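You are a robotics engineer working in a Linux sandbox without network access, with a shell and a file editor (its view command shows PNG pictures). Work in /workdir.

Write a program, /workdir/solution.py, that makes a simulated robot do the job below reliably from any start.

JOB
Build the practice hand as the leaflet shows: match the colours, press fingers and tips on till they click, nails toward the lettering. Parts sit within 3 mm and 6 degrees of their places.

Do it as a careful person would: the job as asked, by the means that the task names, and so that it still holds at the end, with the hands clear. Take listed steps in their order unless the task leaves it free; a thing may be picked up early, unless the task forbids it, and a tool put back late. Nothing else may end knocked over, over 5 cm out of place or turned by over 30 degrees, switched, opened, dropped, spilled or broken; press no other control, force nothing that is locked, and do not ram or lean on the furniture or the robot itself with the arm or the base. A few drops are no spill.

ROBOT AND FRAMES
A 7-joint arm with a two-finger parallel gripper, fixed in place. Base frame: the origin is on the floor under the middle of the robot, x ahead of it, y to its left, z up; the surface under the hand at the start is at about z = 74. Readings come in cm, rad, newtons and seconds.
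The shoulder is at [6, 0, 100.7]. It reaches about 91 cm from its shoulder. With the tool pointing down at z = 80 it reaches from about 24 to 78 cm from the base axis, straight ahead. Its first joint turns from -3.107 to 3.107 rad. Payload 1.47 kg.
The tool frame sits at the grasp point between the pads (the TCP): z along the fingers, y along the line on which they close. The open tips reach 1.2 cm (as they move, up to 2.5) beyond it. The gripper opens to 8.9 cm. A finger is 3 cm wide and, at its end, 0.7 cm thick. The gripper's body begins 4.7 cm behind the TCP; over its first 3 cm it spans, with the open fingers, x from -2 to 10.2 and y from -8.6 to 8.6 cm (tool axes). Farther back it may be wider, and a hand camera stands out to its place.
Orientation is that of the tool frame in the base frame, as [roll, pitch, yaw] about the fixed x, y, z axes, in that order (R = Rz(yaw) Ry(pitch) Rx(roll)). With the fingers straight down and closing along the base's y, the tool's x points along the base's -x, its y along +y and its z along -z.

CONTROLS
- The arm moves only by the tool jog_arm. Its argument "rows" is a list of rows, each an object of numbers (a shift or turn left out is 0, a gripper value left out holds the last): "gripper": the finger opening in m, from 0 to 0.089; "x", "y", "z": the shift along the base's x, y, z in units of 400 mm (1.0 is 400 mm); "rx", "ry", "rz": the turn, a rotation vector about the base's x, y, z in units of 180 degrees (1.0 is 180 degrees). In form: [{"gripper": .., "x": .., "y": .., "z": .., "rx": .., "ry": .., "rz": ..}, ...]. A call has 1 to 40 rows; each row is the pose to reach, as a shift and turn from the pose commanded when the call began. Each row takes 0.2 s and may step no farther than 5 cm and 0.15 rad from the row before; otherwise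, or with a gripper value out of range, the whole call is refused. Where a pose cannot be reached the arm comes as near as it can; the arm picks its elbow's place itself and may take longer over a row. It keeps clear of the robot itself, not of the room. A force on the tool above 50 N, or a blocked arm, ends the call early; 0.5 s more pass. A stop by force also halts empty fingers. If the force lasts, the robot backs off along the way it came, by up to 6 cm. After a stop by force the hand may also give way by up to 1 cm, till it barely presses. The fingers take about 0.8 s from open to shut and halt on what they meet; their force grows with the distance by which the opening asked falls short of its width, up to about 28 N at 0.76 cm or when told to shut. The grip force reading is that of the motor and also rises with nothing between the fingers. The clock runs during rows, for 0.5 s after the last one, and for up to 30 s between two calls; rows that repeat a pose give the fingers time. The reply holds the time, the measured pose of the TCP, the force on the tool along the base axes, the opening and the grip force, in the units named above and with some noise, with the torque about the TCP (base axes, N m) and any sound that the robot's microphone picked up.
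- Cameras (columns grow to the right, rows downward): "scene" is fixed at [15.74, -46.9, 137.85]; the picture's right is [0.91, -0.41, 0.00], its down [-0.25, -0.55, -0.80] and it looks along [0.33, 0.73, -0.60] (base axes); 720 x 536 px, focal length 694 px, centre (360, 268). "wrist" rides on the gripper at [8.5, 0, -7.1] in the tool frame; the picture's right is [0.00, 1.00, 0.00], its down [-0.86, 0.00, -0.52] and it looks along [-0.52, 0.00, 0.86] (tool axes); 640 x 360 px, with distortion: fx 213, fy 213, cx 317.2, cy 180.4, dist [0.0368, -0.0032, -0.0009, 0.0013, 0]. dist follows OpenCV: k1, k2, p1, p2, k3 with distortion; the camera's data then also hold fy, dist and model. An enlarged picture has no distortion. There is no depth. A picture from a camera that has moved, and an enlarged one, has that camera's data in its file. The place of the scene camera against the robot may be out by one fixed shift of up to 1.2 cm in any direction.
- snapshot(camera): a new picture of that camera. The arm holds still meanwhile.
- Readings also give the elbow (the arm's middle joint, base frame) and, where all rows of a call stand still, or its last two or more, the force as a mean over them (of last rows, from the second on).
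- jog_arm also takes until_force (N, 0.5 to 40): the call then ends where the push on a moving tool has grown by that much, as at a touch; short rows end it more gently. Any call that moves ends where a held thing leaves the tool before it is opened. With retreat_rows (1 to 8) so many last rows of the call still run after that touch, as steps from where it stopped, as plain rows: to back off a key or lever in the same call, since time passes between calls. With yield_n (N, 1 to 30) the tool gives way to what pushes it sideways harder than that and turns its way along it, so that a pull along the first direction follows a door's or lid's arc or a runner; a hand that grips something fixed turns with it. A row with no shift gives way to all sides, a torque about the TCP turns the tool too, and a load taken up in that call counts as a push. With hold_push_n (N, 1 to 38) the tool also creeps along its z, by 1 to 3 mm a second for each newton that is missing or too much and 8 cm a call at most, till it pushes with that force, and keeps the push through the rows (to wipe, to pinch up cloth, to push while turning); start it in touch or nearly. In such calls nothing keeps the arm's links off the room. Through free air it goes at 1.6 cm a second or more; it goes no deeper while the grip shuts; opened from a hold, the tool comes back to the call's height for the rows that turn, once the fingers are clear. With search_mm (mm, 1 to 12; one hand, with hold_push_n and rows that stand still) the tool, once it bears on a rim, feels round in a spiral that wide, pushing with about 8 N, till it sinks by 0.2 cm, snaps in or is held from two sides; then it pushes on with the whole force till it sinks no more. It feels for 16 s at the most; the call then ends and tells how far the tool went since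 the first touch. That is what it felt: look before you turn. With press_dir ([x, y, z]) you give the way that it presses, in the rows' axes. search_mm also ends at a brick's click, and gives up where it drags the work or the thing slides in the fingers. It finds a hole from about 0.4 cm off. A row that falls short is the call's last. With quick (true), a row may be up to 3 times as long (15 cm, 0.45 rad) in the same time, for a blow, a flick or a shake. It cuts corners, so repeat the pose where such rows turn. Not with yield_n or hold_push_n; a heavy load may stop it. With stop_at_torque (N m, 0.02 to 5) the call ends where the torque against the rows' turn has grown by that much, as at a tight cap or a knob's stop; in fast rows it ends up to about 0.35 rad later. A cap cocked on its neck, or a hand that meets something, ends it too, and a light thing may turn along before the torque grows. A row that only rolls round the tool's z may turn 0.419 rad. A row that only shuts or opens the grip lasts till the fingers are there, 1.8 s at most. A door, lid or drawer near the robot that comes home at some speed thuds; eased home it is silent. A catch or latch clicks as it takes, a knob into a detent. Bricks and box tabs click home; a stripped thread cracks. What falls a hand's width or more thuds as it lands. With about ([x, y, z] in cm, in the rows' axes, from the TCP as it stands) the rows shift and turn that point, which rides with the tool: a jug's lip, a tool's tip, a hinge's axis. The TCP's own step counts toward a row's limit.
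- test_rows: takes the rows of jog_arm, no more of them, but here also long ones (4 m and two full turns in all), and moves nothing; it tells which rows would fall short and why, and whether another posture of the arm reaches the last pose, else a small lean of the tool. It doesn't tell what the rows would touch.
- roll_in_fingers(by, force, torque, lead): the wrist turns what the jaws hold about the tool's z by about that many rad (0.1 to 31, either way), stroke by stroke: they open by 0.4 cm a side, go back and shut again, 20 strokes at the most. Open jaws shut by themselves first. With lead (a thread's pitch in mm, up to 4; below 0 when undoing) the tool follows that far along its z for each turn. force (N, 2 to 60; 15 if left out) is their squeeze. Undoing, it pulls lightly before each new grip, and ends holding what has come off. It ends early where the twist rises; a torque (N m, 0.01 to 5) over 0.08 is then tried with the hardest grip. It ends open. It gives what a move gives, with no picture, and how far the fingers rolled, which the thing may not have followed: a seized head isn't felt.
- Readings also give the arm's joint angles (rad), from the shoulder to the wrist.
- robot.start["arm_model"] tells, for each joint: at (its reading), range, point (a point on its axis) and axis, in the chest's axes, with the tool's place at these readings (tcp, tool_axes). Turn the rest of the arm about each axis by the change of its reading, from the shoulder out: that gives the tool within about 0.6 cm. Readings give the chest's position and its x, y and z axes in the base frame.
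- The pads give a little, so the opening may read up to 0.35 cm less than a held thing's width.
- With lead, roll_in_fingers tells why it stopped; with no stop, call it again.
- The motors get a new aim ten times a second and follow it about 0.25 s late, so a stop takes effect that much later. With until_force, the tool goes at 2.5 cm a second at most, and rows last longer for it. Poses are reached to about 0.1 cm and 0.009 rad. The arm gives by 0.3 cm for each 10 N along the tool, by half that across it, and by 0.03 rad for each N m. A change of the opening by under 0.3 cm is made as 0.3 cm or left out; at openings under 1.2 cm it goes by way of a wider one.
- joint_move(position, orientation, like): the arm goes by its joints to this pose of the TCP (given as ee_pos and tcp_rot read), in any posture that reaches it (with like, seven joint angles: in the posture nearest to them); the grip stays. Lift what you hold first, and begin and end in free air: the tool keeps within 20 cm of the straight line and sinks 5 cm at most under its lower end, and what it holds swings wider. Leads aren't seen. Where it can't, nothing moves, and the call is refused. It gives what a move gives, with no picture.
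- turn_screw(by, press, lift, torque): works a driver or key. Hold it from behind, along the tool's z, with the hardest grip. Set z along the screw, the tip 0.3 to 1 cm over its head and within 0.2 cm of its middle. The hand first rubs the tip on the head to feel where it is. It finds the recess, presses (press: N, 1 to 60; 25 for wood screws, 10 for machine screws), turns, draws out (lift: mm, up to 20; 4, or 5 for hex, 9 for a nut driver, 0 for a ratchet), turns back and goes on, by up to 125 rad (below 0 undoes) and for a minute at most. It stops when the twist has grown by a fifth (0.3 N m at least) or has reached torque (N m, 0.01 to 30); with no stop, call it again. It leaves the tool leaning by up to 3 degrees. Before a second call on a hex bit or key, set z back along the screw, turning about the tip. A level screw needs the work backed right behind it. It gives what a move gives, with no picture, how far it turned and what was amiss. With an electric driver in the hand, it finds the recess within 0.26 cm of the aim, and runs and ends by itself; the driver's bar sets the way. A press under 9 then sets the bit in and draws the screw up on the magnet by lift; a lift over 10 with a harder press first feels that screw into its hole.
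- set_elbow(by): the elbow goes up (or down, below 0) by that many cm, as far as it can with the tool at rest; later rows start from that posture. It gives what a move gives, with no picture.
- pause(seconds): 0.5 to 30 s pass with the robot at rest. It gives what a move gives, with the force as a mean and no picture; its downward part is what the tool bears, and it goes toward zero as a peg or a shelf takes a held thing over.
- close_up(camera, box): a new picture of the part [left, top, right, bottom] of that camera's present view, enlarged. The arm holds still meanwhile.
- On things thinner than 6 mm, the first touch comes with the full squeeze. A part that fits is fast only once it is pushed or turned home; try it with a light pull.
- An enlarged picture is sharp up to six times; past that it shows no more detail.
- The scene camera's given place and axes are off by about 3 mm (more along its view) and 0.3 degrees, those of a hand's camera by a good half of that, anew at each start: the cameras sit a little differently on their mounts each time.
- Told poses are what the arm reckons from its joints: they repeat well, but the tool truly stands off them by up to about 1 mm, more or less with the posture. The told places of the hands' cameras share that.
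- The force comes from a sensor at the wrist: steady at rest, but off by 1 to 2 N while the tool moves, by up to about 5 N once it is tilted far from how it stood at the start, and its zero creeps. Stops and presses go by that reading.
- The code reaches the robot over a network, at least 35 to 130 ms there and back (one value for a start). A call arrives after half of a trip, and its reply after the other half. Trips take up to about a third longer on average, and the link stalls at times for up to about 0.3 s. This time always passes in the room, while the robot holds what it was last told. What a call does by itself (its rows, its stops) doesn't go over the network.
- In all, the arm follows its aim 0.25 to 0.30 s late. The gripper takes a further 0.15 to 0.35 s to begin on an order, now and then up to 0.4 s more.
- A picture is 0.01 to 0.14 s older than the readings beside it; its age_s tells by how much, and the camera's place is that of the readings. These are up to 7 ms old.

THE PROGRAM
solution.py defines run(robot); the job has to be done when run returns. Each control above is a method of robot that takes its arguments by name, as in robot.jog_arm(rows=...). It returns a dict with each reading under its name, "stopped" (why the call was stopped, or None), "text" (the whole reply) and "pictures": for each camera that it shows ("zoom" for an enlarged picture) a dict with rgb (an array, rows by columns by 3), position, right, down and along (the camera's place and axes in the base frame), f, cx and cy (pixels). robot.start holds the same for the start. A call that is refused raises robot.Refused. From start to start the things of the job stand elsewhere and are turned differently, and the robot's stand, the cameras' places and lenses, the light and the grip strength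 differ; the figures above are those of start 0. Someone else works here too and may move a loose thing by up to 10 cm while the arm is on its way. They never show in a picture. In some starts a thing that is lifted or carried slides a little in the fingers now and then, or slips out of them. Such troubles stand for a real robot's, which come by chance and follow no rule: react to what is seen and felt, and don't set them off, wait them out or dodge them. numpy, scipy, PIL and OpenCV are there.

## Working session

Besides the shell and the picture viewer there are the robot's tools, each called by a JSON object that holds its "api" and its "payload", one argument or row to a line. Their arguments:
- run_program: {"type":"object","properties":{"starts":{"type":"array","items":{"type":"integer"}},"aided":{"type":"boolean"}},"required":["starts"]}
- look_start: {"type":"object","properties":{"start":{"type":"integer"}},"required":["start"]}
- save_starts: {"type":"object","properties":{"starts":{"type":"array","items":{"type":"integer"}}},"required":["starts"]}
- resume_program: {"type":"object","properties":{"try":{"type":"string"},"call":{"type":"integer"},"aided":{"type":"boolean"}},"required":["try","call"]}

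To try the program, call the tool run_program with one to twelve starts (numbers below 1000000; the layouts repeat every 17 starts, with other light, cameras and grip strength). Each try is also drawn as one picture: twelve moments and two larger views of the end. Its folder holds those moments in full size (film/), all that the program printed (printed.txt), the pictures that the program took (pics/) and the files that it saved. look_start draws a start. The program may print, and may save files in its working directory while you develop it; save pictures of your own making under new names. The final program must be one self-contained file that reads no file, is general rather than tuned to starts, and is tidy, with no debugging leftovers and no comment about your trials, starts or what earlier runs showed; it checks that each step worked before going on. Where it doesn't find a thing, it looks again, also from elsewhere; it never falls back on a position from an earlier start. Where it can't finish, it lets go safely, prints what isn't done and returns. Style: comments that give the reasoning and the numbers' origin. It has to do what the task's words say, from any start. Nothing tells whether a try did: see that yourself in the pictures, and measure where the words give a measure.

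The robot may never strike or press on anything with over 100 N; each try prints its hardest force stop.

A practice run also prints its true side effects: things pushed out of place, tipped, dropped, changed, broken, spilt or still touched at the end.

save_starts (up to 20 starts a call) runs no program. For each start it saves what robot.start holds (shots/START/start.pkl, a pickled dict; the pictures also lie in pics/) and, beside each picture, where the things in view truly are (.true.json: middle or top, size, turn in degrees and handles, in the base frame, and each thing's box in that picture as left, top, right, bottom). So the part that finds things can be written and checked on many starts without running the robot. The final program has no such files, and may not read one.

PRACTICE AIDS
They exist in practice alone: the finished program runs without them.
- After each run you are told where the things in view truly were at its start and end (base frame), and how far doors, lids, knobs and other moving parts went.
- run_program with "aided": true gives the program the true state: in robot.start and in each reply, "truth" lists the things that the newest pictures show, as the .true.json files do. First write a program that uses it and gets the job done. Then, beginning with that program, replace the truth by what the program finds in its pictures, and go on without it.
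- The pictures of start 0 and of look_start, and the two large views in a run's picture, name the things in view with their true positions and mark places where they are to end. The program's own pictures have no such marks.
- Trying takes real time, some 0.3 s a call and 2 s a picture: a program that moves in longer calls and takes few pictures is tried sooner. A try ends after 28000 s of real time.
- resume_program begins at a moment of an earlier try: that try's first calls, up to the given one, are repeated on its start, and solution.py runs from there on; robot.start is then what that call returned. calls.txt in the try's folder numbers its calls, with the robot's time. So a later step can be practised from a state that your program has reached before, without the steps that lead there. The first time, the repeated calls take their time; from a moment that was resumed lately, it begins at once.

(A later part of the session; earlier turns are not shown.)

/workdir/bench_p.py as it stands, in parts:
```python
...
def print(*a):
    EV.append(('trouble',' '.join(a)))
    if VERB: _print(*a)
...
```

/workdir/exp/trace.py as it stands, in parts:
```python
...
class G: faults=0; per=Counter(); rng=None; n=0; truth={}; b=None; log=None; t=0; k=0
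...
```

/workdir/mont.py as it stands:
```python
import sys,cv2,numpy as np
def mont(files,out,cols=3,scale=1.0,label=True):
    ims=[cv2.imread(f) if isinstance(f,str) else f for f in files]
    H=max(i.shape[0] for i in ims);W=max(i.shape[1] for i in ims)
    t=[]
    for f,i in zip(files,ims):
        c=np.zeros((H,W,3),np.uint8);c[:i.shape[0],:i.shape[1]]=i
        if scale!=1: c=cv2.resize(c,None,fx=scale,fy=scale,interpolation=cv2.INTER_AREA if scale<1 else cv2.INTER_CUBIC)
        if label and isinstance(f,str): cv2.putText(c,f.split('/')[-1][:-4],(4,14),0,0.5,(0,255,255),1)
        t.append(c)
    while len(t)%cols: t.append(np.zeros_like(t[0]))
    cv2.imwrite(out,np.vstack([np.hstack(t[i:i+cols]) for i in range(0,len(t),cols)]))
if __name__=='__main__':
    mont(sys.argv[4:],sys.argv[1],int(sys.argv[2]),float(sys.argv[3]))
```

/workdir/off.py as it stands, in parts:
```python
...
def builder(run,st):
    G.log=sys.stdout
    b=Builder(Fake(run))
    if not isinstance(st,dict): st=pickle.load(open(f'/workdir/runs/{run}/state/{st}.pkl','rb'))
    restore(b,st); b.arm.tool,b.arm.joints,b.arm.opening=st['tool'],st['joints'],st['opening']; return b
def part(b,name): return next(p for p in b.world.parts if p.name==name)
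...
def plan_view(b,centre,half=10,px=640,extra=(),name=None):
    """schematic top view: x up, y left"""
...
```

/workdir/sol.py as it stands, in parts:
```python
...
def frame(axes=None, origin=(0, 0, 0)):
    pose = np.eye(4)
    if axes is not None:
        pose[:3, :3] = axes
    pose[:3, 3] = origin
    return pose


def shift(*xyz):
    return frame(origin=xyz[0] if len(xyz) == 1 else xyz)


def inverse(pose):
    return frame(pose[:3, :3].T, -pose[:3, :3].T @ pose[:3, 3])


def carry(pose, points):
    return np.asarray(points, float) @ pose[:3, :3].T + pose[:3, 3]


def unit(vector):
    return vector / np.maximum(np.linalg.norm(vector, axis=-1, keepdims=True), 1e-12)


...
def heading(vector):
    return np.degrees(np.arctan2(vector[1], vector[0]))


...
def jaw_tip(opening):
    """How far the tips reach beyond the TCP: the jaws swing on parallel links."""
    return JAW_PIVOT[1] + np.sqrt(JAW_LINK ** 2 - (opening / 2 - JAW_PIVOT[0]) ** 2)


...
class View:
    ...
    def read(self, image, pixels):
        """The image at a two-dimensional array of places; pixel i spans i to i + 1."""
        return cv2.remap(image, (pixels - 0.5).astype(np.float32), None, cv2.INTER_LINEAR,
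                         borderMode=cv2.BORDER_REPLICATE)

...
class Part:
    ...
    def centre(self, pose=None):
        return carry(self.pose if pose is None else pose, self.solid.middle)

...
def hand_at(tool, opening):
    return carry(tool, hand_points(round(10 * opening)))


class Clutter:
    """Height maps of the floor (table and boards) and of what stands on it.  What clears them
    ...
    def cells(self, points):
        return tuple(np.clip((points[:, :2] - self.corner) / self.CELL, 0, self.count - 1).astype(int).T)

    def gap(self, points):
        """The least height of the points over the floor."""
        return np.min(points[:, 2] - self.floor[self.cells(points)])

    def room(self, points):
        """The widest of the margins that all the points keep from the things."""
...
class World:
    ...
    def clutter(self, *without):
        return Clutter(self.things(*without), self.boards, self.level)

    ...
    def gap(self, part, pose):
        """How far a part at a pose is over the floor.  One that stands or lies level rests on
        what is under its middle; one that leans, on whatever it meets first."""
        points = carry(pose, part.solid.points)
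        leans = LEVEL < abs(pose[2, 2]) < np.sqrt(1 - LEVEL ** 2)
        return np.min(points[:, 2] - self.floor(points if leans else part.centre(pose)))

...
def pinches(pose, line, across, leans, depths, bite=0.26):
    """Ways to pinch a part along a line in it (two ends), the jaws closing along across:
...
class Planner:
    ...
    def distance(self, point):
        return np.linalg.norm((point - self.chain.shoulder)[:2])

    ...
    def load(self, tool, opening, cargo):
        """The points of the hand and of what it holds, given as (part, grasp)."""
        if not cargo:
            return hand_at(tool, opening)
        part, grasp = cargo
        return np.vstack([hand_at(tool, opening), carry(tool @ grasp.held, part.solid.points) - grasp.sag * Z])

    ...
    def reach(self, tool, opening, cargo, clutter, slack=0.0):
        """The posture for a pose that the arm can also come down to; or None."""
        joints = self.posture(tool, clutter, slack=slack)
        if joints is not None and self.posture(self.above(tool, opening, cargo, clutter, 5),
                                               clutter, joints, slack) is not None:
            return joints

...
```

```bash
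cd /workdir && cat off.py bench_r.py && cat src/g_room.py | sed -n 1,130p
```

```text
# offline access to a run's saved state
import sys,types,pickle,glob,os
src=open('/workdir/sol.py').read()+open('/workdir/exp/trace.py').read()+"STOP=None\nRESUME=None\n"
exec(compile(src,'sol+trace','exec'),globals())
from mont import mont
class Fake:
    Refused=RuntimeError
    def __init__(s,run): s.start=pickle.load(open(f'/workdir/runs/{run}/start.pkl','rb'))
def builder(run,st):
    G.log=sys.stdout
    b=Builder(Fake(run))
    if not isinstance(st,dict): st=pickle.load(open(f'/workdir/runs/{run}/state/{st}.pkl','rb'))
    restore(b,st); b.arm.tool,b.arm.joints,b.arm.opening=st['tool'],st['joints'],st['opening']; return b
def part(b,name): return next(p for p in b.world.parts if p.name==name)
def views_of(d):
    return [View(dict(rgb=cv2.imdecode(v['jpg'],1)[:,:,::-1],f=v['f'],cx=v['c'][0],cy=v['c'][1]),v['pose'],d['state']['gains'],[(jaws_solid(v['hand'][0]),v['hand'][1]),(knuckles_solid(v['hand'][0]),v['hand'][1])] if v['hand'] else []) for v in d['views']]
def fitfile(run,pat):
    f=sorted(glob.glob(f'/workdir/runs/{run}/fits/{pat}*'))[-1]; d=pickle.load(open(f,'rb')); G.truth=d['truth']; return builder(run,d['state']),views_of(d),d
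def draw(v,things,others=()):
    im=np.clip(v.rgb[:,:,::-1],0,255).astype(np.uint8).copy()
    for i,(so,T) in enumerate(things):
        try: P,n,c=outline(so,T,v,[t for k,t in enumerate(things) if k!=i]+list(others))
        except Exception: continue
        for p in v.project(carry(T,P)): im[int(p[1]),int(p[0]):int(p[0])+2]=(255,255,0)
    return im
PAL=dict(red=(0,0,255),orange=(0,128,255),green=(0,200,0),blue=(255,60,0),purple=(200,0,160),gold=(0,255,255),board=(130,130,40),skin=(200,190,255),wood=(30,60,90),white=(255,255,255),black=(60,60,60))
def classes(view):
    S=np.stack([view.share(c) for c in PAL]); im=np.array(list(PAL.values()),np.uint8)[S.argmax(0)]; im[S.max(0)<0.5]=0; return im
np.set_printoptions(precision=2,suppress=True,linewidth=200)
def plan_view(b,centre,half=10,px=640,extra=(),name=None):
    """schematic top view: x up, y left"""
    im=np.full((px,px,3),(90,150,190),np.uint8); k=px/2/half
    def P(p): p=np.asarray(p); return np.round(16*np.stack([px/2-(p[...,1]-centre[1])*k,px/2-(p[...,0]-centre[0])*k],-1)).astype(np.int32)
    pieces=[]
    for so,T in b.world.boards+b.world.things():
        for col,c in zip(so.colours,so.corners): c=carry(T,c); pieces.append((c[:,2].max(),col,c))
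    for z,col,c in sorted(pieces,key=lambda t:t[0]):
        h=cv2.convexHull(P(c)); cv2.fillConvexPoly(im,h,PAL.get(col,(90,90,90)),cv2.LINE_AA,4); cv2.polylines(im,[h],True,(0,0,0),1,cv2.LINE_AA,4)
    for so,T in extra:
        for c in so.corners: cv2.polylines(im,[cv2.convexHull(P(carry(T,c)))],True,(255,255,255),1,cv2.LINE_AA,4)
    if name: cv2.imwrite(name,im)
    return im
def pic_views(run,first,last,b):
    import json
    out=[]
    for n in range(first,last+1):
        f=f'/workdir/runs/{run}/pics/{n:03d}_zoom'
        if os.path.exists(f+'.png'):
            j=json.load(open(f+'.json')); j['rgb']=cv2.imread(f+'.png')[:,:,::-1]
            out.append(View(j,camera_pose(j),b.arm.gains))
    return out
# parts lying along the base's rim: is there a grasp or a push?
exec(open('/workdir/off.py').read())
run,st,name=sys.argv[1],int(sys.argv[2]),sys.argv[3]
b=builder(run,st); G.log=open('/dev/null','w'); p=part(b,name); w=b.world; plan=b.plan
ref=pickle.load(open('/tmp/pose_062_start357.pkl','rb'))
out=[]
for t in range(0,360,30):
    a,bb=BASE_SIZE[:2]; r=np.radians(t); at=np.array([a*np.cos(r),bb*np.sin(r),0]); n=unit(np.array([np.cos(r)/a,np.sin(r)/bb,0]))
    sign=1 if t%60 else -1
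    pose=w.base.pose@lying((0,0,0),heading(n)+90*sign,-sign*100)
    pose=shift(carry(w.base.pose,at+0.85*n+Z)-p.centre(pose))@pose; p.pose=shift(-w.gap(p,pose)*Z)@pose; p.misses=[]
    t0=time.time(); g=plan.grasp(p)
    if g: out.append('%d:G'%t); continue
    s=plan.shove(p); out.append('%d:%s(%.0fs)'%(t,'S' if s else 'NONE',time.time()-t0))
print(run,'robot dir %.0f'%heading(carry(inverse(w.base.pose),plan.chain.shoulder)),*out)


# ---------------------------------------------------------------- room to move

def surface(pieces, spacing):
    """Points all over convex pieces, about so far apart."""
    points = []
    for corners in pieces:
        for triangle in corners[ConvexHull(corners).simplices]:
            n = int(np.linalg.norm(triangle - np.roll(triangle, 1, 0), axis=1).max() / spacing) + 1
            i, j = np.triu_indices(n + 1)
            points.append(np.column_stack([i, j - i, n - j]) @ triangle / n)
    points = np.vstack(points)
    first = np.unique(np.round(points / (0.8 * spacing)), axis=0, return_index=True)[1]
    return np.vstack([points[first], *pieces]).astype(np.float32)


@functools.lru_cache(maxsize=None)
def hand_points(millimetres):
    opening = millimetres / 10
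    return np.vstack([surface(jaws_solid(opening).corners, 0.3), surface(hand_pieces(opening), 0.8)])


def hand_at(tool, opening):
    return carry(tool, hand_points(round(10 * opening)))


class Clutter:
    """Height maps of the floor (table and boards) and of what stands on it.  What clears them
    at some pose can also come straight down to that pose."""
    CELL = 0.125
    MARGINS = (0.125, 0.25, 0.5, 1.0, 2.0)

    def __init__(self, things, boards, level):
        corners = np.vstack([carry(pose, solid.points) for solid, pose in things + boards] or [Z])
        self.corner = corners.min(0)[:2] - 10
        self.count = 8 * (1 + (corners.max(0)[:2] + 10 - self.corner).astype(int))
        self.floor = self.widen(self.draw(boards, level), 2)
        self.tops, top, done = [], self.draw(things, 0), 0
        for cells in (round(margin / self.CELL) for margin in self.MARGINS):
            top, done = self.widen(top, cells - done), cells
            self.tops.append(top)
        # For the arm's links: cells of 1 cm, widened by 7 cm in all.
        self.coarse = self.widen(np.maximum(top[::8, ::8], self.floor[::8, ::8]), 5)

    def draw(self, things, ground):
        heights = np.full(self.count, ground, np.float32)
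        for solid, pose in things:
            for corners, planes in zip(solid.corners, solid.planes):
                corners, planes = carry(pose, corners), planes @ inverse(pose)
                cells = (corners[:, :2] - self.corner) / self.CELL - 0.5
                low = cells.min(0).astype(int)
                mask = np.zeros(cells.max(0).astype(int) + 2 - low, np.uint8)
                hull = cv2.convexHull(np.round(16 * (cells - low)[:, ::-1]).astype(np.int32))
                i, j = (np.argwhere(cv2.fillConvexPoly(mask, hull, 1, shift=4)) + low).T
                places = np.column_stack([self.corner + self.CELL * (np.column_stack([i, j]) + 0.5),
                                          np.zeros(len(i)), np.ones(len(i))])
                roofs = planes[planes[:, 2] > 0.3]
                top = np.min(-places @ roofs.T / roofs[:, 2], axis=1, initial=corners[:, 2].max())
                heights[i, j] = np.maximum(heights[i, j], top)
        return heights

    @staticmethod
    def widen(heights, cells):
        for i in range(cells):      # squares and crosses in turn make nearly a disc
            heights = cv2.dilate(heights, cv2.getStructuringElement(
                cv2.MORPH_RECT if i % 2 == 0 else cv2.MORPH_CROSS, (3, 3)))
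        return heights

    def cells(self, points):
        return tuple(np.clip((points[:, :2] - self.corner) / self.CELL, 0, self.count - 1).astype(int).T)

    def gap(self, points):
        """The least height of the points over the floor."""
        return np.min(points[:, 2] - self.floor[self.cells(points)])

    def room(self, points):
        """The widest of the margins that all the points keep from the things."""
        cells, kept = self.cells(points), 0.0
        for margin, top in zip(self.MARGINS, self.tops):
            if np.any(points[:, 2] < top[cells] + margin):
                break
            kept = margin
        return kept

    def lack(self, points, margin):
        """How far the points have to rise to keep a margin from the things and 1.5 cm from the floor."""
        cells = self.cells(points)
        tops = self.tops[self.MARGINS.index(margin)][cells]
        return np.max(np.maximum(tops + margin, self.floor[cells] + 1.5) - points[:, 2])

    def spares(self, chain, joints):
        """Whether the wrist and the forearm, 6.5 cm in radius at most, keep clear."""
        tool, points, _ = chain.forward(joints)
        line = np.vstack([carry(tool, [[0, 0, -22], [0, 0, -25]]), np.linspace(points[4], points[3], 9)])
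        i, j = self.cells(line)
        return np.all(line[:, 2] > self.coarse[i // 8, j // 8] + 7.5)


LEVEL = 0.12      # a slope: the longest finger has 0.14 with one end on a board's edge


class World:
    """What is known to stand on the table."""

    def __init__(self):
        self.level = 74.0
        self.parts = make_parts()
        self.base, self.ring, self.palm = self.parts[:3]
        self.base.built = self.base.home = self.base.right = True
        self.boards, self.fixtures = [], []

    def things(self, *without):
        return self.fixtures + [(part.solid, part.pose) for part in self.parts
                                if part.pose is not None and part not in without]

    def clutter(self, *without):
        return Clutter(self.things(*without), self.boards, self.level)

    def loose(self, near, within, *without):
        """The loose parts within so many cm of a point, the nearest first."""
        away = {part: np.linalg.norm((part.centre() - near)[:2]) for part in self.parts
                if part.pose is not None and not part.built and part not in without}
        return sorted((part for part in away if away[part] < within), key=away.get)

    def inside(self, points):
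        """How far points lie within the part of the table that is safe to use: the boards lie side
        by side along its front, with 40 cm of it to either side and 7 cm before them."""
        first, second = (pose[:3, 3] for _, pose in self.boards)
        around = carry(turn(Z, heading(first - second)), block((-20, 20), (-3, 3), (0,)))
```

```bash
cd /workdir && cat src/a_head.py src/e_arm.py && sed -n 1,130p src/b_shapes.py
```

```text
"""Builds the practice hand of the leaflet: ring, palm, thumb, its tip, fingers, tips.

Units are cm, degrees and newtons; a pose is a 4 x 4 matrix in the robot's base frame.
"""
import functools
import itertools
from collections import Counter, namedtuple

import cv2
import numpy as np
from scipy.spatial import ConvexHull
from scipy.spatial.transform import Rotation

X, Y, Z = np.eye(3)


# ---------------------------------------------------------------- poses

def turn(axis, degrees):
    """The pose that turns about a unit axis through the origin."""
    return frame(cv2.Rodrigues(np.radians(degrees) * np.asarray(axis, float))[0])


def frame(axes=None, origin=(0, 0, 0)):
    pose = np.eye(4)
    if axes is not None:
        pose[:3, :3] = axes
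    pose[:3, 3] = origin
    return pose


def shift(*xyz):
    return frame(origin=xyz[0] if len(xyz) == 1 else xyz)


def inverse(pose):
    return frame(pose[:3, :3].T, -pose[:3, :3].T @ pose[:3, 3])


def carry(pose, points):
    return np.asarray(points, float) @ pose[:3, :3].T + pose[:3, 3]


def unit(vector):
    return vector / np.maximum(np.linalg.norm(vector, axis=-1, keepdims=True), 1e-12)


def rotvec(axes):
    return Rotation.from_matrix(axes[:3, :3]).as_rotvec()


def heading(vector):
    return np.degrees(np.arctan2(vector[1], vector[0]))


def angle(a, b):
    return np.degrees(np.arccos(np.clip(unit(a) @ unit(b), -1, 1)))


def apart(a, b):
    return np.linalg.norm(a[:3, 3] - b[:3, 3])


def twist(a, b):
    return np.degrees(np.linalg.norm(rotvec(inverse(a) @ b)))


def wrap(degrees):
    return (degrees + 180) % 360 - 180


def nudge(pose, step, about):
    """The pose shifted by step[:3] and turned by the rotation vector step[3:] about a point."""
    return shift(about + step[:3]) @ frame(cv2.Rodrigues(step[3:])[0]) @ shift(-about) @ pose


def upright(origin, yaw):
    return shift(origin) @ turn(Z, yaw)


def lying(origin, towards, roll=0.0):
    """A pose whose z is level and points to the heading; with no roll its -y is on top."""
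    return shift(origin) @ turn(Z, towards - 90) @ turn(X, -90) @ turn(Z, roll)


# ---------------------------------------------------------------- the arm's kinematics

class Chain:
    """The arm's joints, from robot.start["arm_model"]."""
    MAST = 1.7        # rad of the first joint: beyond it the elbow meets the mast on the stand

    def __init__(self, start):
        model = start["arm_model"]
        chest = frame(np.array(start["chest axes"]).T, start["chest position"])
        self.zero = np.array(model["at"])
        self.low, self.high = np.array(model["range"]).T
        self.points = carry(chest, model["point"])
        self.axes = unit(np.array(model["axis"]) @ chest[:3, :3].T)
        self.tool = chest @ frame(Rotation.from_matrix(np.array(model["tool_axes"]).T).as_matrix(),
                                  model["tcp"])
        self.shoulder = self.points[0]

    def forward(self, joints):
        """The tool's pose, and a point on each joint's axis and that axis."""
        axes, origin = np.eye(3), np.zeros(3)
        points, directions = np.empty((7, 3)), np.empty((7, 3))
        for i, change in enumerate(joints - self.zero):
            points[i], directions[i] = axes @ self.points[i] + origin, axes @ self.axes[i]
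            axes = axes @ cv2.Rodrigues(change * self.axes[i])[0]
            origin = points[i] - axes @ self.points[i]
        return frame(axes, origin) @ self.tool, points, directions

    def easy(self, joints, slack=0.0):
        """Whether the elbow is up and bent, the wrist bent the usual way and all joints are off
        their stops.  Between such postures the arm moves without flips."""
        return (joints[0] < self.MAST + slack and abs(joints[2]) < 1.0 and joints[3] > 0.7 - slack
                and abs(joints[4]) < 2.6 and joints[5] > 0.25 - slack and abs(joints[6]) < 2.85 + slack)

    @staticmethod
    def strain(joints):
        """A cost for postures near the mast (with the elbow up, as the arm will have it), a
        stretched elbow, a straight wrist or the wrist's stops."""
        return (1.5 * max(0, joints[0] + 0.7 * joints[2] - 1.65) + 0.5 * max(0, 1.0 - joints[3])
                + 0.3 * max(0, abs(joints[4]) - 1.2) + 0.5 * max(0, 0.6 - joints[5])
                + 0.02 * abs(joints[6]) + 0.4 * max(0, abs(joints[6]) - 2.2))

    def solve(self, pose, joints, margin=0.06):
        """Joint angles for a pose, from a first guess on, or None.  The spare freedom goes to
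        keeping the elbow up (the third joint near zero) and off the mast."""
        joints = np.array(joints, float)
        for attempt in range(40):
            tool, points, axes = self.forward(joints)
            # 30 cm weigh as much as a radian.
            error = np.append((pose[:3, 3] - tool[:3, 3]) / 30,
                              cv2.Rodrigues(pose[:3, :3] @ tool[:3, :3].T)[0])
            if attempt > 3 + 6 * (joints[0] > self.MAST - 0.2) and np.abs(error).max() < 1e-3:
                return joints
            slope = np.hstack([np.cross(axes, tool[:3, 3] - points) / 30, axes]).T
            back = slope.T @ np.linalg.inv(slope @ slope.T + 1e-3 * np.eye(6))
            wish = np.zeros(7)
            if attempt < 12:
                wish[[0, 2]] = -3 * max(0, joints[0] - self.MAST + 0.2), -0.4 * joints[2]
            step = back @ (error - slope @ wish) + wish
            joints += step * min(1, 0.5 / (np.abs(step).max() + 1e-9))
            joints[[4, 6]] = np.radians(wrap(np.degrees(joints[[4, 6]])))
            joints[:6] = np.clip(joints, self.low + margin, self.high - margin)[:6]
        return None


# ---------------------------------------------------------------- shapes

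class Solid:
    """A rigid shape: a union of convex pieces (colour, corners), and sharp edges on its faces
    (start, end, the face's normal) that show within its outline.  Its outline is trusted
    from the height lowest up."""

    def __init__(self, pieces, creases=(), lowest=-np.inf):
        self.lowest = lowest
        self.colours = [colour for colour, _ in pieces]
        self.corners = [np.asarray(corners, float) for _, corners in pieces]
        self.creases = list(creases)
        self.planes = [np.unique(ConvexHull(c).equations.round(4), axis=0).astype(np.float32)
                       for c in self.corners]
        self.balls = [(c.mean(0), np.linalg.norm(c - c.mean(0), axis=1).max())
                      for c in self.corners]
        self.points = np.vstack(self.corners)
        self.middle = (self.points.min(0) + self.points.max(0)) / 2
        self.radius = np.linalg.norm(self.points - self.middle, axis=1).max()

    def contains(self, pose, points, margin=0.0):
        local, within = carry(inverse(pose), points), np.zeros(len(points), bool)
        for planes, (centre, radius) in zip(self.planes, self.balls):
            near = np.linalg.norm(local - centre, axis=1) < radius + margin
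            within[near] |= np.all(local[near] @ planes[:, :3].T + planes[:, 3] < margin, axis=1)
        return within

    def cast(self, pose, eye, rays):
        """How far each unit ray goes till it meets the shape, and which piece it meets."""
        eye, rays = carry(inverse(pose), eye), rays @ pose[:3, :3]
        depth, met = np.full(len(rays), np.inf), np.full(len(rays), -1)
        for piece, (planes, (centre, radius)) in enumerate(zip(self.planes, self.balls)):
            along = rays @ (centre - eye)
            near = np.flatnonzero(np.sum((centre - eye) ** 2) - along ** 2 < radius ** 2)
            if not len(near):
                continue
            slope = rays[near].astype(np.float32) @ planes[:, :3].T
            slope[np.abs(slope) < 1e-7] = 1e-7
            reach = -(planes[:, :3] @ eye + planes[:, 3]).astype(np.float32) / slope
            enter = np.where(slope < 0, reach, -np.inf).max(1)
            leave = np.where(slope > 0, reach, np.inf).min(1)
            hit = (enter < leave) & (enter > 0) & (enter < depth[near])
            depth[near[hit]], met[near[hit]] = enter[hit], piece
        return depth, met


def oval(z, a, b=None, x=0.0, power=2.0, count=24):
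    """A level ring of points; a power over 2 makes it squarer than an ellipse."""
    t = np.arange(count) * 2 * np.pi / count
    c, s = (np.sign(v) * np.abs(v) ** (2 / power) for v in (np.cos(t), np.sin(t)))
    return np.column_stack([x + a * c, (a if b is None else b) * s, np.full(count, float(z))])


def block(xs, ys, zs):
    return np.array(list(itertools.product(xs, ys, zs)), float)


def loft(colour, rings):
    return [(colour, np.vstack(pair)) for pair in zip(rings, rings[1:])]


def rectangle(a, b, z, normal):
    corners = np.array([[a, b, z], [-a, b, z], [-a, -b, z], [a, -b, z]], float)
    return [(corners[i - 1], corners[i], normal) for i in range(4)]


def peg(colour, x, z, radius=None, height=None):
    radius, height = radius or PEG_RADIUS, height or PEG_HEIGHT
    return colour, np.vstack([oval(z, radius, x=x, count=16),
                              oval(z + height - PEG_CHAMFER[1], radius, x=x, count=16),
                              oval(z + height, radius - PEG_CHAMFER[0], x=x, count=16)])


# The kit's sizes, measured in enlarged pictures.  Each part has its origin in the middle of
# its underside and z up as it is built in; the nails and the lettering face -y.
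COLOURS = ("red", "orange", "green", "blue", "purple")
PEG_RADIUS, PEG_HEIGHT, PEG_CHAMFER = 0.4, 1.1, (0.11, 0.16)
FINGER_LENGTH = dict(red=2.2, orange=4.2, green=5.4, blue=4.7, purple=2.83)
FINGER_RADII = dict(red=(1.075, 1.0), orange=(0.96, 0.88), green=(0.96, 0.88),
                    blue=(0.96, 0.88), purple=(0.87, 0.81))      # at the foot and at the top
FINGER_SWELL = (-0.02, 0.04)           # off that taper at 0.28 and 0.62 of the length
TIP_RADIUS = dict(red=1.01, orange=0.89, green=0.89, blue=0.89, purple=0.815)
TIP_PROFILE = ((0.05, 1.0), (1.5, 0.99), (2.11, 0.886), (2.51, 0.66), (2.73, 0.354))
NAIL_OUTLINE = ((0.94, 0.51), (1.2, 0.76), (1.8, 0.725), (2.6, 0.785), (3.22, 0.63), (3.64, 0.32))
NAIL_RISE, NAIL_BEND, NAIL_THICK = 0.1, 0.585, 0.08
PALM_PEGS = dict(red=(-6.2, 5.6), orange=(-3.3, 9.0), green=(-1.1, 9.0),
                 blue=(1.1, 9.0), purple=(3.3, 9.0))              # x and z of their feet
PALM_PROFILE = ((0.0, 2.5, 1.8), (1.2, 2.46, 1.79), (2.3, 2.7, 1.73), (3.5, 3.26, 1.7),
                (5.3, 4.1, 1.6), (7.55, 4.5, 1.45), (9.0, 4.47, 1.13))     # z and the half axes
PALM_POWER = 2.85
STUMP_PROFILE = ((1.87, -2.2, 0.96, 1.14), (3.55, -4.4, 1.6, 1.35), (4.75, -5.48, 1.6, 1.27),
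                 (5.6, -6.18, 1.13, 1.1))                         # z, x, and the half axes
RING_SIZE, RING_POWER = (2.9, 2.2, 1.4), 2.6
RING_PROFILE = ((0.0, 0.13), (0.3, 0.0), (1.1, 0.0), (1.4, 0.13))          # z and the inset
SLOT = (1.15, 0.55)
BASE_SIZE, BASE_CROWN = (7.75, 6.2, 1.5), 1.8      # its top is domed
POST, POST_CHAMFER = (1.1, 0.5, 5.4), (0.15, 0.22)
BOARD_THICK = 0.8
# The two boards: half sizes, and their pins' places, radius and height.
BOARDS = (((9.5, 12.5), [(x, y) for x in (-6, 0, 6) for y in (7.8, -2.7)]
           + [(x, y) for x in (-3, 3) for y in (2.8, -7.2)], 0.35, 0.8),
          ((9.0, 10.0), [(1.0, 4.5)], 0.5, 1.6))


def finger_solid(colour):
    length, (foot, top) = FINGER_LENGTH[colour], FINGER_RADII[colour]
    waist, knuckle = (oval(s * length, foot + (top - foot) * s + swell)
                      for s, swell in zip((0.28, 0.62), FINGER_SWELL))
    return Solid([("skin", np.vstack([oval(0, foot - 0.04), oval(0.05, foot), waist])),
                  ("skin", np.vstack([waist, knuckle, oval(length - 0.05, top),
                                      oval(length, top - 0.04)])),
                  peg(colour, 0, length)])


def tip_solid(colour):
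    r = TIP_RADIUS[colour]
    body = np.vstack([oval(0, r - 0.04)] + [oval(z, r * k) for z, k in TIP_PROFILE])

    def nail_line(across):
        return [[across * half * r, -r - NAIL_RISE + inner + NAIL_BEND * r * (across * half) ** 2, z]
                for z, half in NAIL_OUTLINE for inner in (0, NAIL_THICK)]

    return Solid([("skin", body)] + loft(colour, [nail_line(t) for t in np.linspace(-1, 1, 5)]))


def palm_solid():
    return Solid(loft("skin", [oval(z, a, b, power=PALM_POWER, count=32)
                               for z, a, b in PALM_PROFILE])
```

```bash
cd /workdir && sed -n 130,215p src/b_shapes.py && sed -n 1,447p src/j_build.py
```

```text
                               for z, a, b in PALM_PROFILE])
                 + loft("skin", [oval(z, a, b, x) for z, x, a, b in STUMP_PROFILE])
                 + [peg(colour, x, z) for colour, (x, z) in PALM_PEGS.items()])


def ring_solid():
    a, b, height = RING_SIZE
    rings = [oval(z, a - inset, b - inset, power=RING_POWER, count=40) for z, inset in RING_PROFILE]
    # The lower half of the polished rim mirrors what the ring lies on.
    return Solid([("gold", np.vstack(rings))], rectangle(*SLOT, height, Z), lowest=height / 2)


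def base_solid():
    a, b, height = BASE_SIZE
    x, y, top = POST
    c, drop = POST_CHAMFER
    disc = np.vstack([oval(0, a - 0.3, b - 0.3, count=64), oval(height, a, b, count=64),
                      oval(BASE_CROWN, 0.4 * a, 0.4 * b)])
    post = np.vstack([block((-x, x), (-y, y), (BASE_CROWN, top - drop)),
                      block((c - x, x - c), (c - y, y - c), (top,))])
    return Solid([("black", disc), (None, post)],
                 rectangle(x - c, y - c, top, Z) + rectangle(x, y, top - drop, Z))


def board_solid(half_sizes):
    a, b = half_sizes
    return Solid([("board", block((-a, a), (-b, b), (0, BOARD_THICK)))])


def pins_solid(places, radius, height):
    return Solid([(None, peg(None, x, BOARD_THICK, radius, height)[1] + [0, y, 0]) for x, y in places])


def leaflet_solid():
    """A tent card with its origin in the middle of its front edge."""
    return Solid([("white", [(x, y, z) for x in (-21, 21) for y, z in ((0, 0), (13.4, 26.5), (19.3, 0))])])


# The jaws in the tool frame, from enlarged pictures: a rubber pad on a plate with a rib behind.
# Each layer: half width, from and to (out from the pad's face), set-back at the tip, rounding.
JAW_LAYERS = ((1.465, 0.0, 0.2, 0.11, 0.28), (1.58, 0.2, 0.7, 0.0, 0.34), (0.8, 0.7, 1.35, 0.95, 0.02))
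JAW_LENGTH, JAW_LINK, JAW_PIVOT = 4.1, 5.45, (0.93, -2.95)


def jaw_tip(opening):
    """How far the tips reach beyond the TCP: the jaws swing on parallel links."""
    return JAW_PIVOT[1] + np.sqrt(JAW_LINK ** 2 - (opening / 2 - JAW_PIVOT[0]) ** 2)


def jaws_solid(opening):
    tip, pieces = jaw_tip(opening), []
    for side, (half, inner, outer, back, r) in itertools.product((-1, 1), JAW_LAYERS):
        edge = [(half, tip - JAW_LENGTH)] + [(half - r + r * np.cos(t), tip - back - r + r * np.sin(t))
                                             for t in np.radians([0, 30, 60, 90])]
        corners = [(x * sign, side * (opening / 2 + y), z)
                   for x, z in edge for sign in (-1, 1) for y in (inner, outer)]
        pieces.append(("black" if half > 1 else None, corners))
    return Solid(pieces, lowest=tip - 2.5)


def hand_pieces(opening):
    """The rest of the hand in the tool frame, as convex pieces with 2 mm to spare."""
    swing = np.degrees(np.arcsin((opening / 2 - JAW_PIVOT[0]) / JAW_LINK))
    tip, half = jaw_tip(opening), opening / 2
    knuckle = carry(shift(0, 3.5, -8.8) @ turn(X, -swing),
                    [[0, -1.5, 0], [0, 1.3, -0.5], [0, 3.0, 4.4], [0, 2.6, 5.2], [0, -1.5, 6.0]])[:, 1:]
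    finger = [(half + 0.3, tip - 3.4), (half + 1.9, tip - 3.4), (half + 3.4, tip - 5.2),
              (half + 0.3, tip - 6.0)]
    links = [np.array([(x, side * y, z) for y, z in profile for x in (-1.6, 1.6)])
             for side in (-1, 1) for profile in (knuckle, finger)]
    body = np.vstack([block((-2.3, 2.3), (-5.2, 5.2), (-4.5,)), block((-3.9, 3.9), (-5.2, 5.2), (-15,))])
    box = block((-5.6, -3.0), (-1.8, 1.8), (-7.7, -12.1))
    camera = np.array([(x, y, -z) for x, z in ((7.1, 7.4), (9.5, 6.1), (11.1, 8.8), (8.8, 10.2))
                       for y in (-1.6, 1.6)])
    bracket = np.vstack([block((8.5,), (-1, 1), (-8.3, -10.3)), block((3.0,), (-1, 1), (-12, -14.2))])
    flange = np.vstack([oval(z, 4.3, 6.2, count=12) for z in (-15, -19)])
    return links + [body, box, camera, bracket, flange]


def knuckles_solid(opening):
    """The links and the body behind the jaws, which hide a part of the hand camera's view."""
    return Solid([(None, piece) for piece in hand_pieces(opening)[:5]])


# ---------------------------------------------------------------- building

def in_jaws(part, tool, held, play=0.0):
    """A prior for a held part.  The pads keep it square to them, but a round part may have
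    rolled.  The camera can't tell a shift along the fingers from one across the pads; the
    first is known from the floor, unless the part has slid by about play cm."""
    back, pinch = inverse(tool), carry(inverse(held), 1.5 * Z)

    def prior(pose):
        moved = carry(back @ pose, pinch) - 1.5 * Z
        turned = np.degrees(cv2.Rodrigues((back @ pose @ inverse(held))[:3, :3])[0][:, 0])
        rolled = turned @ held[:3, 2] * part.digit
        turned = (turned - rolled * held[:3, 2]) / [1, 1 + 20 * play, 1]
        return np.hstack([moved / [0.15, 0.12, 0.03 + play], turned, rolled / 8])
    return prior


class Builder(Scout):
    """Takes the parts and puts them together."""
    # The chamfers catch 1.5 mm.  After a miss the aim is varied (cm, along the tool's x and y);
    # x comes first, as the camera tells it least well.
    AIMS = ((0, 0), (0, 0), (0.15, 0), (-0.15, 0), (0, 0.15), (0, -0.15), (0.3, 0), (-0.3, 0))
    PLAIN = 0.85      # a part that sits in the jaws as thought shows this share of its edges
    ASKEW = 3.0       # degrees: the task allows a nail 6, and the pictures are good to 2
    SAG = 3.5         # cm: as far as a part can slide along the pads and still be held
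    PALM_PLAY = 2.0   # degrees to either side, from the slot's clearance on the post
    FORCES = (14, 20, 26, 32) + 4 * (38,)       # a push fit takes up to 35 N, the palm's tipping some seconds
    SKEW = 7.0        # degrees off square: at 10 a corner of a pad meets the next tip

    def find_in_jaws(self):
        """Searches for a held part that has slid down, or swung about the line on which the jaws
        close.  Returns the best pose and its quality."""
        arm, part = self.arm, self.holds
        guess, best = arm.tool @ self.grasp.held, (None, 0.0)
        view = arm.view(part.centre(guess) - 0.5 * Z, 1.2 * part.solid.radius + 1.0)
        view.shaded = 0.5
        moves = itertools.product(np.arange(0, min(part.solid.radius, self.SAG), 1.4),
                                  (0, 15, -15, 30, -30, 50, -50, 70, -70))
        for down, degrees in sorted(moves, key=lambda move: 12 * move[0] + abs(move[1])):
            slid = inverse(arm.tool) @ shift(-down * Z) @ guess
            pinch = min(carry(slid, part.solid.points),
                        key=lambda point: np.linalg.norm(point - [0, arm.opening / 2, 1.3]))
            swung = nudge(slid, np.radians([0, 0, 0, 0, degrees, 0]), pinch)
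            pose, quality = fit(part.solid, arm.tool @ swung, [view], in_jaws(part, arm.tool, swung, 0.4),
                                reaches=(0.9, 0.7, 0.5, 0.35, 0.2, 0.12, 0.08))
            TRACE("held", part, pose, quality, guess, views=[view])
            if quality > max(best[1], self.CLEAR * bool(down or degrees)):
                best = pose, quality
            if quality > self.PLAIN:
                break
        return best

    def distrust_grip(self):
        """The held part may have slid unseen: it is carried higher, set down by touch and taken anew."""
        use = "shift" if self.grasp.use == "fit" else self.grasp.use
        self.grasp = self.grasp._replace(use=use, sag=self.SAG)

    def check_grip(self, play):
        """Measures how the part sits in the jaws, and tells whether it has slid by over play cm.
        If there is any doubt it is to be set down and taken anew, not fitted."""
        arm, part, grasp = self.arm, self.holds, self.grasp
        arm.settle()
        self.check_hold()
        guess = arm.tool @ grasp.held
        view = self.close_view(part, guess)
        view.shaded = 0.5           # between the jaws the colours are dim
        pose, quality = fit(part.solid, guess, [view], in_jaws(part, arm.tool, grasp.held),
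                            reaches=(0.25, 0.2, 0.12, 0.1, 0.08))
        TRACE("held", part, pose, quality, guess, views=[view])
        if quality < self.PLAIN or np.linalg.norm(part.centre(pose) - part.centre(guess)) > play:
            found, better = self.find_in_jaws()
            if better > quality + 0.08:
                pose, quality = found, better
        pose = pose if quality > self.SURE else guess
        slid = np.linalg.norm(part.centre(pose) - part.centre(guess)) > play
        self.grasp = grasp._replace(held=inverse(arm.tool) @ pose)
        if part.doubts < 3 and (quality < 0.7 or slid and grasp.use == "fit"):
            part.doubts += grasp.use == "fit"
            self.distrust_grip()
        return slid

    def let_go(self):
        """Opens the jaws a little, notes where the part is and draws the hand up from it."""
        part, grasp = self.holds, self.grasp
        part.pose, part.misses = self.arm.tool @ grasp.held, []
        self.holds = self.grasp = None
        self.arm.grip(max(self.arm.opening, grasp.width) + 1.0)
        self.rise(self.world.clutter(), 2)
        part.home &= self.arm.clicks > 0 or not part.digit         # it may have popped out

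    def close_on(self, part, grasp):
        """Comes down on a part from straight over it, and grips it."""
        arm = self.arm
        self.move(self.plan.above(grasp.tool, grasp.opening, None, self.world.clutter(), 2),
                  opening=grasp.opening)
        arm.jog(grasp.tool, step=0.5, until_force=self.TOUCH)
        if arm.reply["stopped"]:
            if arm.tool[2, 3] - grasp.tool[2, 3] > 0.25:
                raise Trouble(f"the hand touched something over the {part.name}")
            arm.jog(shift(0.08 * Z) @ arm.tool)         # off the floor
        arm.grip(0.0)
        held = inverse(arm.tool) @ grasp.tool @ grasp.held
        held[1, 3] = grasp.held[1, 3]           # the jaws centre it
        self.holds, self.grasp = part, grasp._replace(held=held)
        if not self.grips():
            self.holds = self.grasp = None
            arm.grip(grasp.opening)
            raise Trouble(f"the jaws missed the {part.name}")

    def take(self, part, uses=("fit", "stand", "shift")):
        """Picks a part up; tells whether there was room to."""
        plan, world = self.plan, self.world
        grasp = plan.grasp(part, uses=uses)
        if grasp and grasp.use == "fit":
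            self.sight(part, grasp)
        self.look_over(part, heading(-grasp.tool[:3, 0]) if grasp else plan.bearing(part.centre()) + 180)
        grasp = plan.grasp(part, uses=uses, like=grasp and grasp.tool)
        if grasp is None:
            return False
        TRACE("grasp", part, grasp)
        try:
            self.arm.grip(grasp.opening)
            self.hover(grasp.tool, grasp.joints, 2)
            # From here the camera sees the part from the side, which shows its nail best.
            if not self.confirm(part, [self.close_view(part)], world.on_floor(part, part.pose, 0.06), 0.55):
                self.follow(part, 5.0)      # from here it takes 5 s till the jaws shut
            better = plan.grasp(part, uses=(grasp.use,), like=grasp.tool, within=25)
            if better is None:
                raise Trouble(f"too little room to take the {part.name} that way")
            grasp = better
            TRACE("grasp", part, grasp)
            if np.linalg.norm((grasp.tool - self.arm.tool)[:2, 3]) > 1:
                self.hover(grasp.tool, grasp.joints, 2)
            self.close_on(part, grasp)
        except Trouble:
            part.misses.append(grasp.tool)
            raise
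        part.pose, part.misses = None, []
        for _ in range(8):          # the palm swings down in the jaws till it hangs free
            self.rise(world.clutter(), 2)
            if not self.check_grip(0.3):
                break
        return True

    def make_room(self, part):
        """Picks up a loose part that is in the way of another, or else pushes that one clear."""
        other = self.plan.blocker(part)
        if other:
            self.take(other, ("stand", "shift"))
            return
        shove = self.plan.shove(part)
        if shove is None:
            for other in self.world.loose(part.centre(), 6, part):
                other.forget()          # what seems to hem it in may be a false find
            raise Stuck(f"no way to take the {part.name}")
        start, end, joints = shove
        TRACE("shove", part, start[:3, 3], (end - start)[:3, 3], start[:3, 2])
        part.misses.append(start)
        self.arm.grip(0.0)
        self.hover(start, joints, 2)
        self.approach(start)
        self.arm.jog(end, step=0.3, until_force=self.TOUCH + 1)
        part.forget()
        self.arm.jog(start, step=1.0)

    def set_down(self):
        """Puts the held part on a free place, upright if that is what it was taken for."""
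        arm, part = self.arm, self.holds
        landing = (self.plan.landing(part, self.grasp._replace(tool=arm.tool))
                   or self.plan.landing(part, self.grasp._replace(tool=arm.tool, use="shift")))
        if landing is None:
            raise Trouble(f"no place for the {part.name}")
        tool, joints = landing
        part.misses.append(tool)            # if this place fails, another is next
        wanted = tool @ self.grasp.held
        self.hover(tool, joints, 2)
        if self.check_grip(0.5):
            raise Trouble(f"the {part.name} has slid in the jaws")
        tool, sag = wanted @ inverse(self.grasp.held), self.grasp.sag
        self.approach(shift((1.5 + sag) * Z) @ tool)
        arm.jog(shift(-1.5 * Z) @ tool, step=0.3, until_force=self.TOUCH - 1)
        TRACE("set down", arm.tool[:3, 3] - tool[:3, 3])
        if self.grips() and not (arm.reply["stopped"] and arm.tool[2, 3] < tool[2, 3] + sag + 0.6):
            raise Trouble(f"the {part.name} does not meet the table where it should")
        self.let_go()
        part.pose = shift(-self.world.gap(part, part.pose) * Z) @ part.pose

    def sight(self, part, grasp):
        """Looks at a part's post or peg from straight above, where an error of height does no
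        harm, with the hand turned as it will be when it brings the part."""
        arm, world = self.arm, self.world
        host, top = world.host(part), world.peg_top(part)
        tool = self.plan.seats(part, grasp, world.clutter(part), 0.12)[0][0]
        self.check_base(top, heading(-tool[:3, 0]), world.things())
        view = arm.view(world.peg_top(part), 3.5 if host.kind == "finger" else 6.5)
        self.trust(host, view, 0.2)

    def trust(self, host, view, cm):
        """Makes sure that what a part goes onto is within about so many cm of where it was, if
        the view shows it."""
        shows = len(outline(host.solid, host.pose, view, self.world.things(host) + self.carried())[0]) > 25
        if shows and not self.confirm(host, [view], self.world.on_seat(host, cm), self.GONE):
            host.right = False
            raise Trouble(f"the {host.name} has moved")

    def aim(self, part):
        """Brings the held part over its post or peg, and takes both in one picture, so that the
        camera's errors cancel.  Returns the tool's pose that seats the part."""
        world, host = self.world, self.world.host(part)
        seats = self.plan.seats(part, self.grasp, world.clutter(), 0.12)
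        if not seats:
            raise Trouble(f"the seat of the {part.name} is out of reach")
        self.hover(*seats[0], world.depth(part) + 1.4)
        self.check_grip(0.15)
        if self.grasp.use != "fit":
            raise Trouble(f"the {part.name} has slid in the jaws")
        self.trust(host, self.arm.view(world.peg_top(part), 3.5 if host.kind == "finger" else 5), 0.06)
        return min(self.plan.seatings(part, self.grasp), key=lambda tool: twist(tool, self.arm.tool))

    def height(self):
        """How far the held part is over its seat."""
        return (self.arm.tool @ self.grasp.held)[2, 3] - self.world.seat(self.holds)[2, 3]

    def slide_on(self, part, tool):
        """Lowers the held part onto its post or peg, till it has surely caught."""
        arm, depth = self.arm, self.world.depth(part)
        goal = tool @ shift(*self.AIMS[part.jams % len(self.AIMS)], 0)
        over = shift((depth + 0.3) * Z) @ goal
        self.approach(over)
        arm.settle()
        arm.jog(over, shift(-0.3 * Z) @ goal, step=0.3, until_force=self.TOUCH + 1)
        TRACE("slid", arm.tool[:3, 3] - tool[:3, 3])
        # A tip sits tight from 2.5 mm on, and a chamfer takes a push too.  On the flat top of
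        # the peg a push would only twist the part in the jaws.
        if depth - 0.35 < self.height() < depth - 0.02:
            arm.push(12)
        self.check_hold()
        if self.height() > depth - 0.35:
            part.jams += 1
            arm.jog(shift((depth + 1 - self.height()) * Z) @ arm.tool, step=0.5)
            raise Trouble(f"the {part.name} does not go on")

    def press(self, part):
        """Pushes the held part home; ring and palm only slide.  From 24 N on a part may creep in
        the jaws, and if these land on the palm they lever a finger out: a stiff one is left to
        stamp()."""
        def home():
            return self.arm.clicks > 0 if part.digit else self.height() < 0.25

        forces = dict(tip=self.FORCES, finger=self.FORCES[:2]).get(part.kind, (8, 16))
        self.arm.press(forces, lambda: home() or self.height() < -0.9)
        part.home = home()
        if self.height() < -0.7 and not (part.digit and part.home):
            raise Trouble(f"the {part.name} has missed its place")

    def stamp(self, finger):
        """Presses a finger home with the shut jaws on top of its peg.  They are in line with
        the neighbours, and keep 0.6 cm off a tall one."""
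        arm, grasp = self.arm, self.plan.regrip(finger, finger.pose)
        if grasp is None:
            raise Trouble(f"no way to press the {finger.name}")
        top = [0.6 * np.sign(self.plan.aside(finger)), 0, FINGER_LENGTH[finger.colour] + PEG_HEIGHT]
        tool = frame(grasp.tool[:3, :3], carry(finger.pose, top)) @ shift(0, 0, -jaw_tip(0))
        arm.clicks = 0
        self.rise(self.world.clutter(), 2)
        arm.grip(0.0)
        self.hover(tool, grasp.joints, 2)
        arm.jog(shift(1.2 * Z) @ tool, shift(-0.5 * Z) @ tool, step=0.3, until_force=self.TOUCH)
        if not arm.reply["stopped"] or arm.tool[2, 3] > tool[2, 3] + 1.2:
            raise Trouble(f"the peg of the {finger.name} is not where it should be")
        arm.press(self.FORCES, lambda: arm.clicks > 0 or arm.tool[2, 3] < tool[2, 3] - 0.8)
        self.rise(self.world.clutter(), 2)
        finger.home = arm.clicks > 0

    def mount(self):
        """Puts the held part on its seat."""
        part = self.holds
        tool = self.aim(part)
        self.arm.clicks = 0
        self.slide_on(part, tool)
        self.press(part)
        self.let_go()
        part.pose, part.built = self.world.seat(part), True

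    def inspect(self, part):
        """Makes sure that a part is on its seat; one that is not counts as loose again."""
        world, yaw = self.world, heading(-self.arm.tool[:3, 0])
        # A tip that is not pressed home may stand proud by up to 9 mm.
        proud = 0.45 * (part.kind == "tip" and not part.home)
        if part is not world.base:
            seat = world.seat(part) @ shift(proud * Z)
            world.move(part, seat @ turn(Z, heading((inverse(seat) @ part.pose)[:3, 0])))
        for turned in (0, 70, 140):
            if turned or not in_sight(part, self.close_view(part), []):
                self.face(part.centre(), yaw + turned, 36, 11 + 2 * part.solid.radius, 10, world.things(part))
            prior = near(part.pose, [0.05, 0.05, proud], [1, 1, 5]) if proud else world.on_seat(part, 0.12)
            # What was felt to go home needs less proof.
            if self.confirm(part, [self.close_view(part)], prior, self.GONE if part.home else self.SURE):
                TRACE("seated", part)
                return
        self.check_base(carry(part.pose, part.solid.points.max(0) * Z), yaw)
        if part is not world.base:
            world.loosen(part)
            raise Trouble(f"the {part.name} is not on its seat")

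    def reseat(self, part):
        """Grips a part on its seat again, turns its nail right, or by a stroke toward that, and
        presses it home."""
        arm, world = self.arm, self.world
        wrong = world.askew(part)
        skew, stroke = np.clip(wrong, -self.SKEW, self.SKEW), np.clip(wrong, -2 * self.SKEW, 2 * self.SKEW)
        grasp = self.plan.regrip(part, part.pose @ turn(Z, skew - wrong))
        if grasp is None:
            raise Trouble(f"no way to grip the {part.name} again")
        self.rise(world.clutter(), 2)
        arm.grip(grasp.opening)
        self.hover(grasp.tool, grasp.joints, 2)
        self.close_on(part, grasp)
        arm.clicks = 1 if part.home else min(arm.clicks, 0)     # under 0 its finger has popped, too
        try:
            if abs(wrong) > self.ASKEW / 2:
                # The palm goes along as far as its play lets it: turn it back afterwards.
                play = np.sign(wrong) * self.PALM_PLAY
                for degrees in (-stroke - play, play):
                    arm.jog(nudge(arm.aim, np.radians([0, 0, 0, 0, 0, degrees]), part.pose[:3, 3]),
                            stop_at_torque=0.4)
            self.press(part)
        finally:
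            self.let_go()
            part.pose = world.seat(part) @ turn(Z, wrong - stroke)

    def nail_right(self, tip, views):
        """Fits a seated tip anew, however it is turned (one fit finds a nail 30 degrees off), and
        tells whether it is right.  A poor fit counts only where the nail was thought to be, and
        with 4 degrees more to spare: sheen on a nail puts it out by that much."""
        was, trials = tip.pose, [(yaw, self.CLEAR, 0) for yaw in (0, 60, -60, 120, -120, 180)]
        for yaw, least, spare in trials + [(0, 0.5, 4)]:
            tip.pose = was @ turn(Z, yaw)
            if self.confirm(tip, views, self.world.on_seat(tip, 0.12, 15), least, least):
                return abs(self.world.askew(tip)) < self.ASKEW + spare
        return False

    def review(self):
        """Looks at the finished hand from the side of the nails, from two places."""
        world = self.world
        tips = [part for part in world.parts if part.kind == "tip"]
        views = []
        for side in (-30, 30):
            self.face(np.mean([tip.centre() for tip in tips], axis=0),
                      heading(world.base.pose[:3, 1]) + side, 36, 17, 10)
            views.append([self.close_view(tip) for tip in tips])
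        for tip, pair in zip(tips, zip(*views)):
            tip.right = self.nail_right(tip, pair)
            TRACE("seated", tip)

    def lose(self):
        """Deals with a part that has slipped.  If it still hangs in the jaws, it is lowered till
        it touches something.  If it was right over its peg, it may have fallen onto that."""
        arm, world, part = self.arm, self.world, self.holds
        part.last = part.centre(arm.tool @ self.grasp.held)
        self.holds = self.grasp = None
        arm.grip(0.0)
        if arm.opening > 0.3:
            lowest = world.clutter().gap(hand_at(arm.tool, arm.opening)) - 0.5
            arm.jog(shift(-lowest * Z) @ arm.tool, step=0.5, until_force=self.TOUCH)
        arm.grip(arm.opening + 2.5)
        if world.host(part).built and np.linalg.norm((part.last - part.centre(world.seat(part)))[:2]) < 0.6:
            part.pose, part.built = world.seat(part), True

    def advance(self, part):
        """Does what a part needs next."""
        world = self.world
        for other in world.parts:
            if other.pose is None and other is not self.holds and (other is part or not other.covered):
                self.seek(other, other.last)
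        if self.holds and (self.holds is not part or self.grasp.use != "fit"):
            self.set_down()
        elif self.holds:
            self.mount()
        elif not part.built:
            if not self.take(part):
                self.make_room(part)
        else:
            self.inspect(part)
            # What three more presses don't send home may have clicked unheard: the work goes on.
            part.presses += not part.home
            part.right = (part.home or part.presses > 3) and abs(world.askew(part)) < self.ASKEW
            if not part.right:
                self.stamp(part) if part.kind == "finger" else self.reseat(part)

    def build(self):
        """Builds the parts in, in the order of the leaflet, and reviews the hand."""
        steps, troubles, reviews, surveyed = Counter(), Counter(), 0, False
        while True:
            part = next((part for part in self.world.parts if not part.right), None)
            if part is None and reviews == 3:
                return
            steps[part] += 1
            if steps[part] > 60:        # an untroubled part takes five steps at the most
                raise Trouble("too many tries")
            TRACE("build", part, steps[part])
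            try:
                if self.holds and not self.grips():
                    self.lose()
                if not surveyed:
                    self.survey()
                    surveyed = True
                elif part:
                    self.advance(part)
                else:
                    reviews += 1
                    self.review()
                    if all(part.right for part in self.world.parts):
                        return
            except (Trouble, self.arm.robot.Refused) as trouble:
                troubles[part, str(trouble)] += 1
                if troubles[part, str(trouble)] > getattr(trouble, "retries", Trouble.retries):
                    raise
                print(f"Trying again: {trouble}")
                if self.holds:      # a slide along the camera's line of sight hardly shows
                    self.distrust_grip()
                if isinstance(trouble, Knock):      # then nothing is certain any more
                    surveyed = False
                    self.arm.jog(shift(10 * Z) @ self.arm.tool, step=1.0, until_force=15)

    def withdraw(self):
        """Sets down what is still in the jaws, or else lowers it on the spot; takes the hand clear."""
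        for release in (self.set_down, self.set_down, self.lose, self.lose):
            try:
                if self.holds:
                    release() if self.grips() else self.lose()
                return self.rise(self.world.clutter(), 10)
            except (Trouble, self.arm.robot.Refused) as trouble:
                print(f"While withdrawing: {trouble}")


def run(robot):
    builder = Builder(robot)
    try:
        builder.build()
    except (Trouble, robot.Refused) as trouble:
        print(f"Giving up: {trouble}")
    builder.withdraw()
    undone = [part.name for part in builder.world.parts[1:] if not (part.right and part.home)]
    print("Not done: " + ", ".join(undone) if undone else "The hand is built.")
```

```bash
cd /workdir && cat > /tmp/rej.py <<'EOF'
exec(open('/workdir/off.py').read())
run,st,name=sys.argv[1],int(sys.argv[2]),sys.argv[3]
b=builder(run,st); G.log=open('/dev/null','w'); p=part(b,name); w=b.world; plan=b.plan
p.pose=pickle.load(open(f'/tmp/pose_{run}.pkl','rb')); p.misses=[]
B=inverse(w.base.pose)
print('local centre',carry(B,p.centre()),'axis',(B@p.pose)[:3,2],'robot dir',heading(carry(B,plan.chain.shoulder)),'dist',plan.distance(p.centre()))
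pose=p.pose; clutter=w.clutter(p); own=Clutter([(p.solid,pose)],[],0)
across=unit(np.cross(Z,pose[:3,2]))
level = frame(np.column_stack([across, pose[:3, 2], np.cross(across, pose[:3, 2])]), pose[:3, 3])
res=Counter(); good=[]
for tips, lean, covered in pinches(level, (-0.3 * X, 0.3 * X), pose[:3, 2],(0,15,30,45,55,62),(0.3,0.45,0.6,0.8)):
    x, y, z = carry(inverse(tips) @ pose, p.solid.points).T
    ends = y[(np.abs(x) < 1.6) & (z < 0)]
    tp=tips @ shift(0, (ends.min() + ends.max()) / 2, 0); width=np.ptp(ends)
    tool=tp@shift(0,0,-jaw_tip(width)); shut=hand_at(tool,width)
    if clutter.gap(shut)<0.06: res[lean,'floor']+=1; continue
    pts=hand_at(tool,width+0.56)
    if not clutter.room(pts):
        c=clutter.cells(pts); bad=pts[pts[:,2]<clutter.tops[0][c]+0.125]
        res[lean,'rim' if bad[:,2].min()<76.2 else 'palm']+=1; continue
    if not own.room(pts): res[lean,'own']+=1; continue
    j=plan.reach(tool,width+0.56,None,clutter)
    res[lean,'ok' if j is not None else 'reach']+=1
print(sorted(res.items()))
plan_view(b,p.centre(),14,name='/workdir/view/rim.png')
EOF
./x /tmp/rej.py 062_start355 812 "green tip"
```

```text
local centre [-1.95  7.06  0.92] axis [-0.99 -0.15 -0.02] robot dir -28.23110928515882 dist 60.2826941619256
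[((0, 'own'), 18), ((0, 'palm'), 24), ((0, 'rim'), 118), ((15, 'palm'), 8), ((15, 'rim'), 36), ((30, 'palm'), 3), ((30, 'rim'), 13), ((45, 'rim'), 12), ((55, 'floor'), 6), ((55, 'own'), 1), ((55, 'rim'), 5), ((62, 'floor'), 8), ((62, 'own'), 3), ((62, 'rim'), 5)]
```

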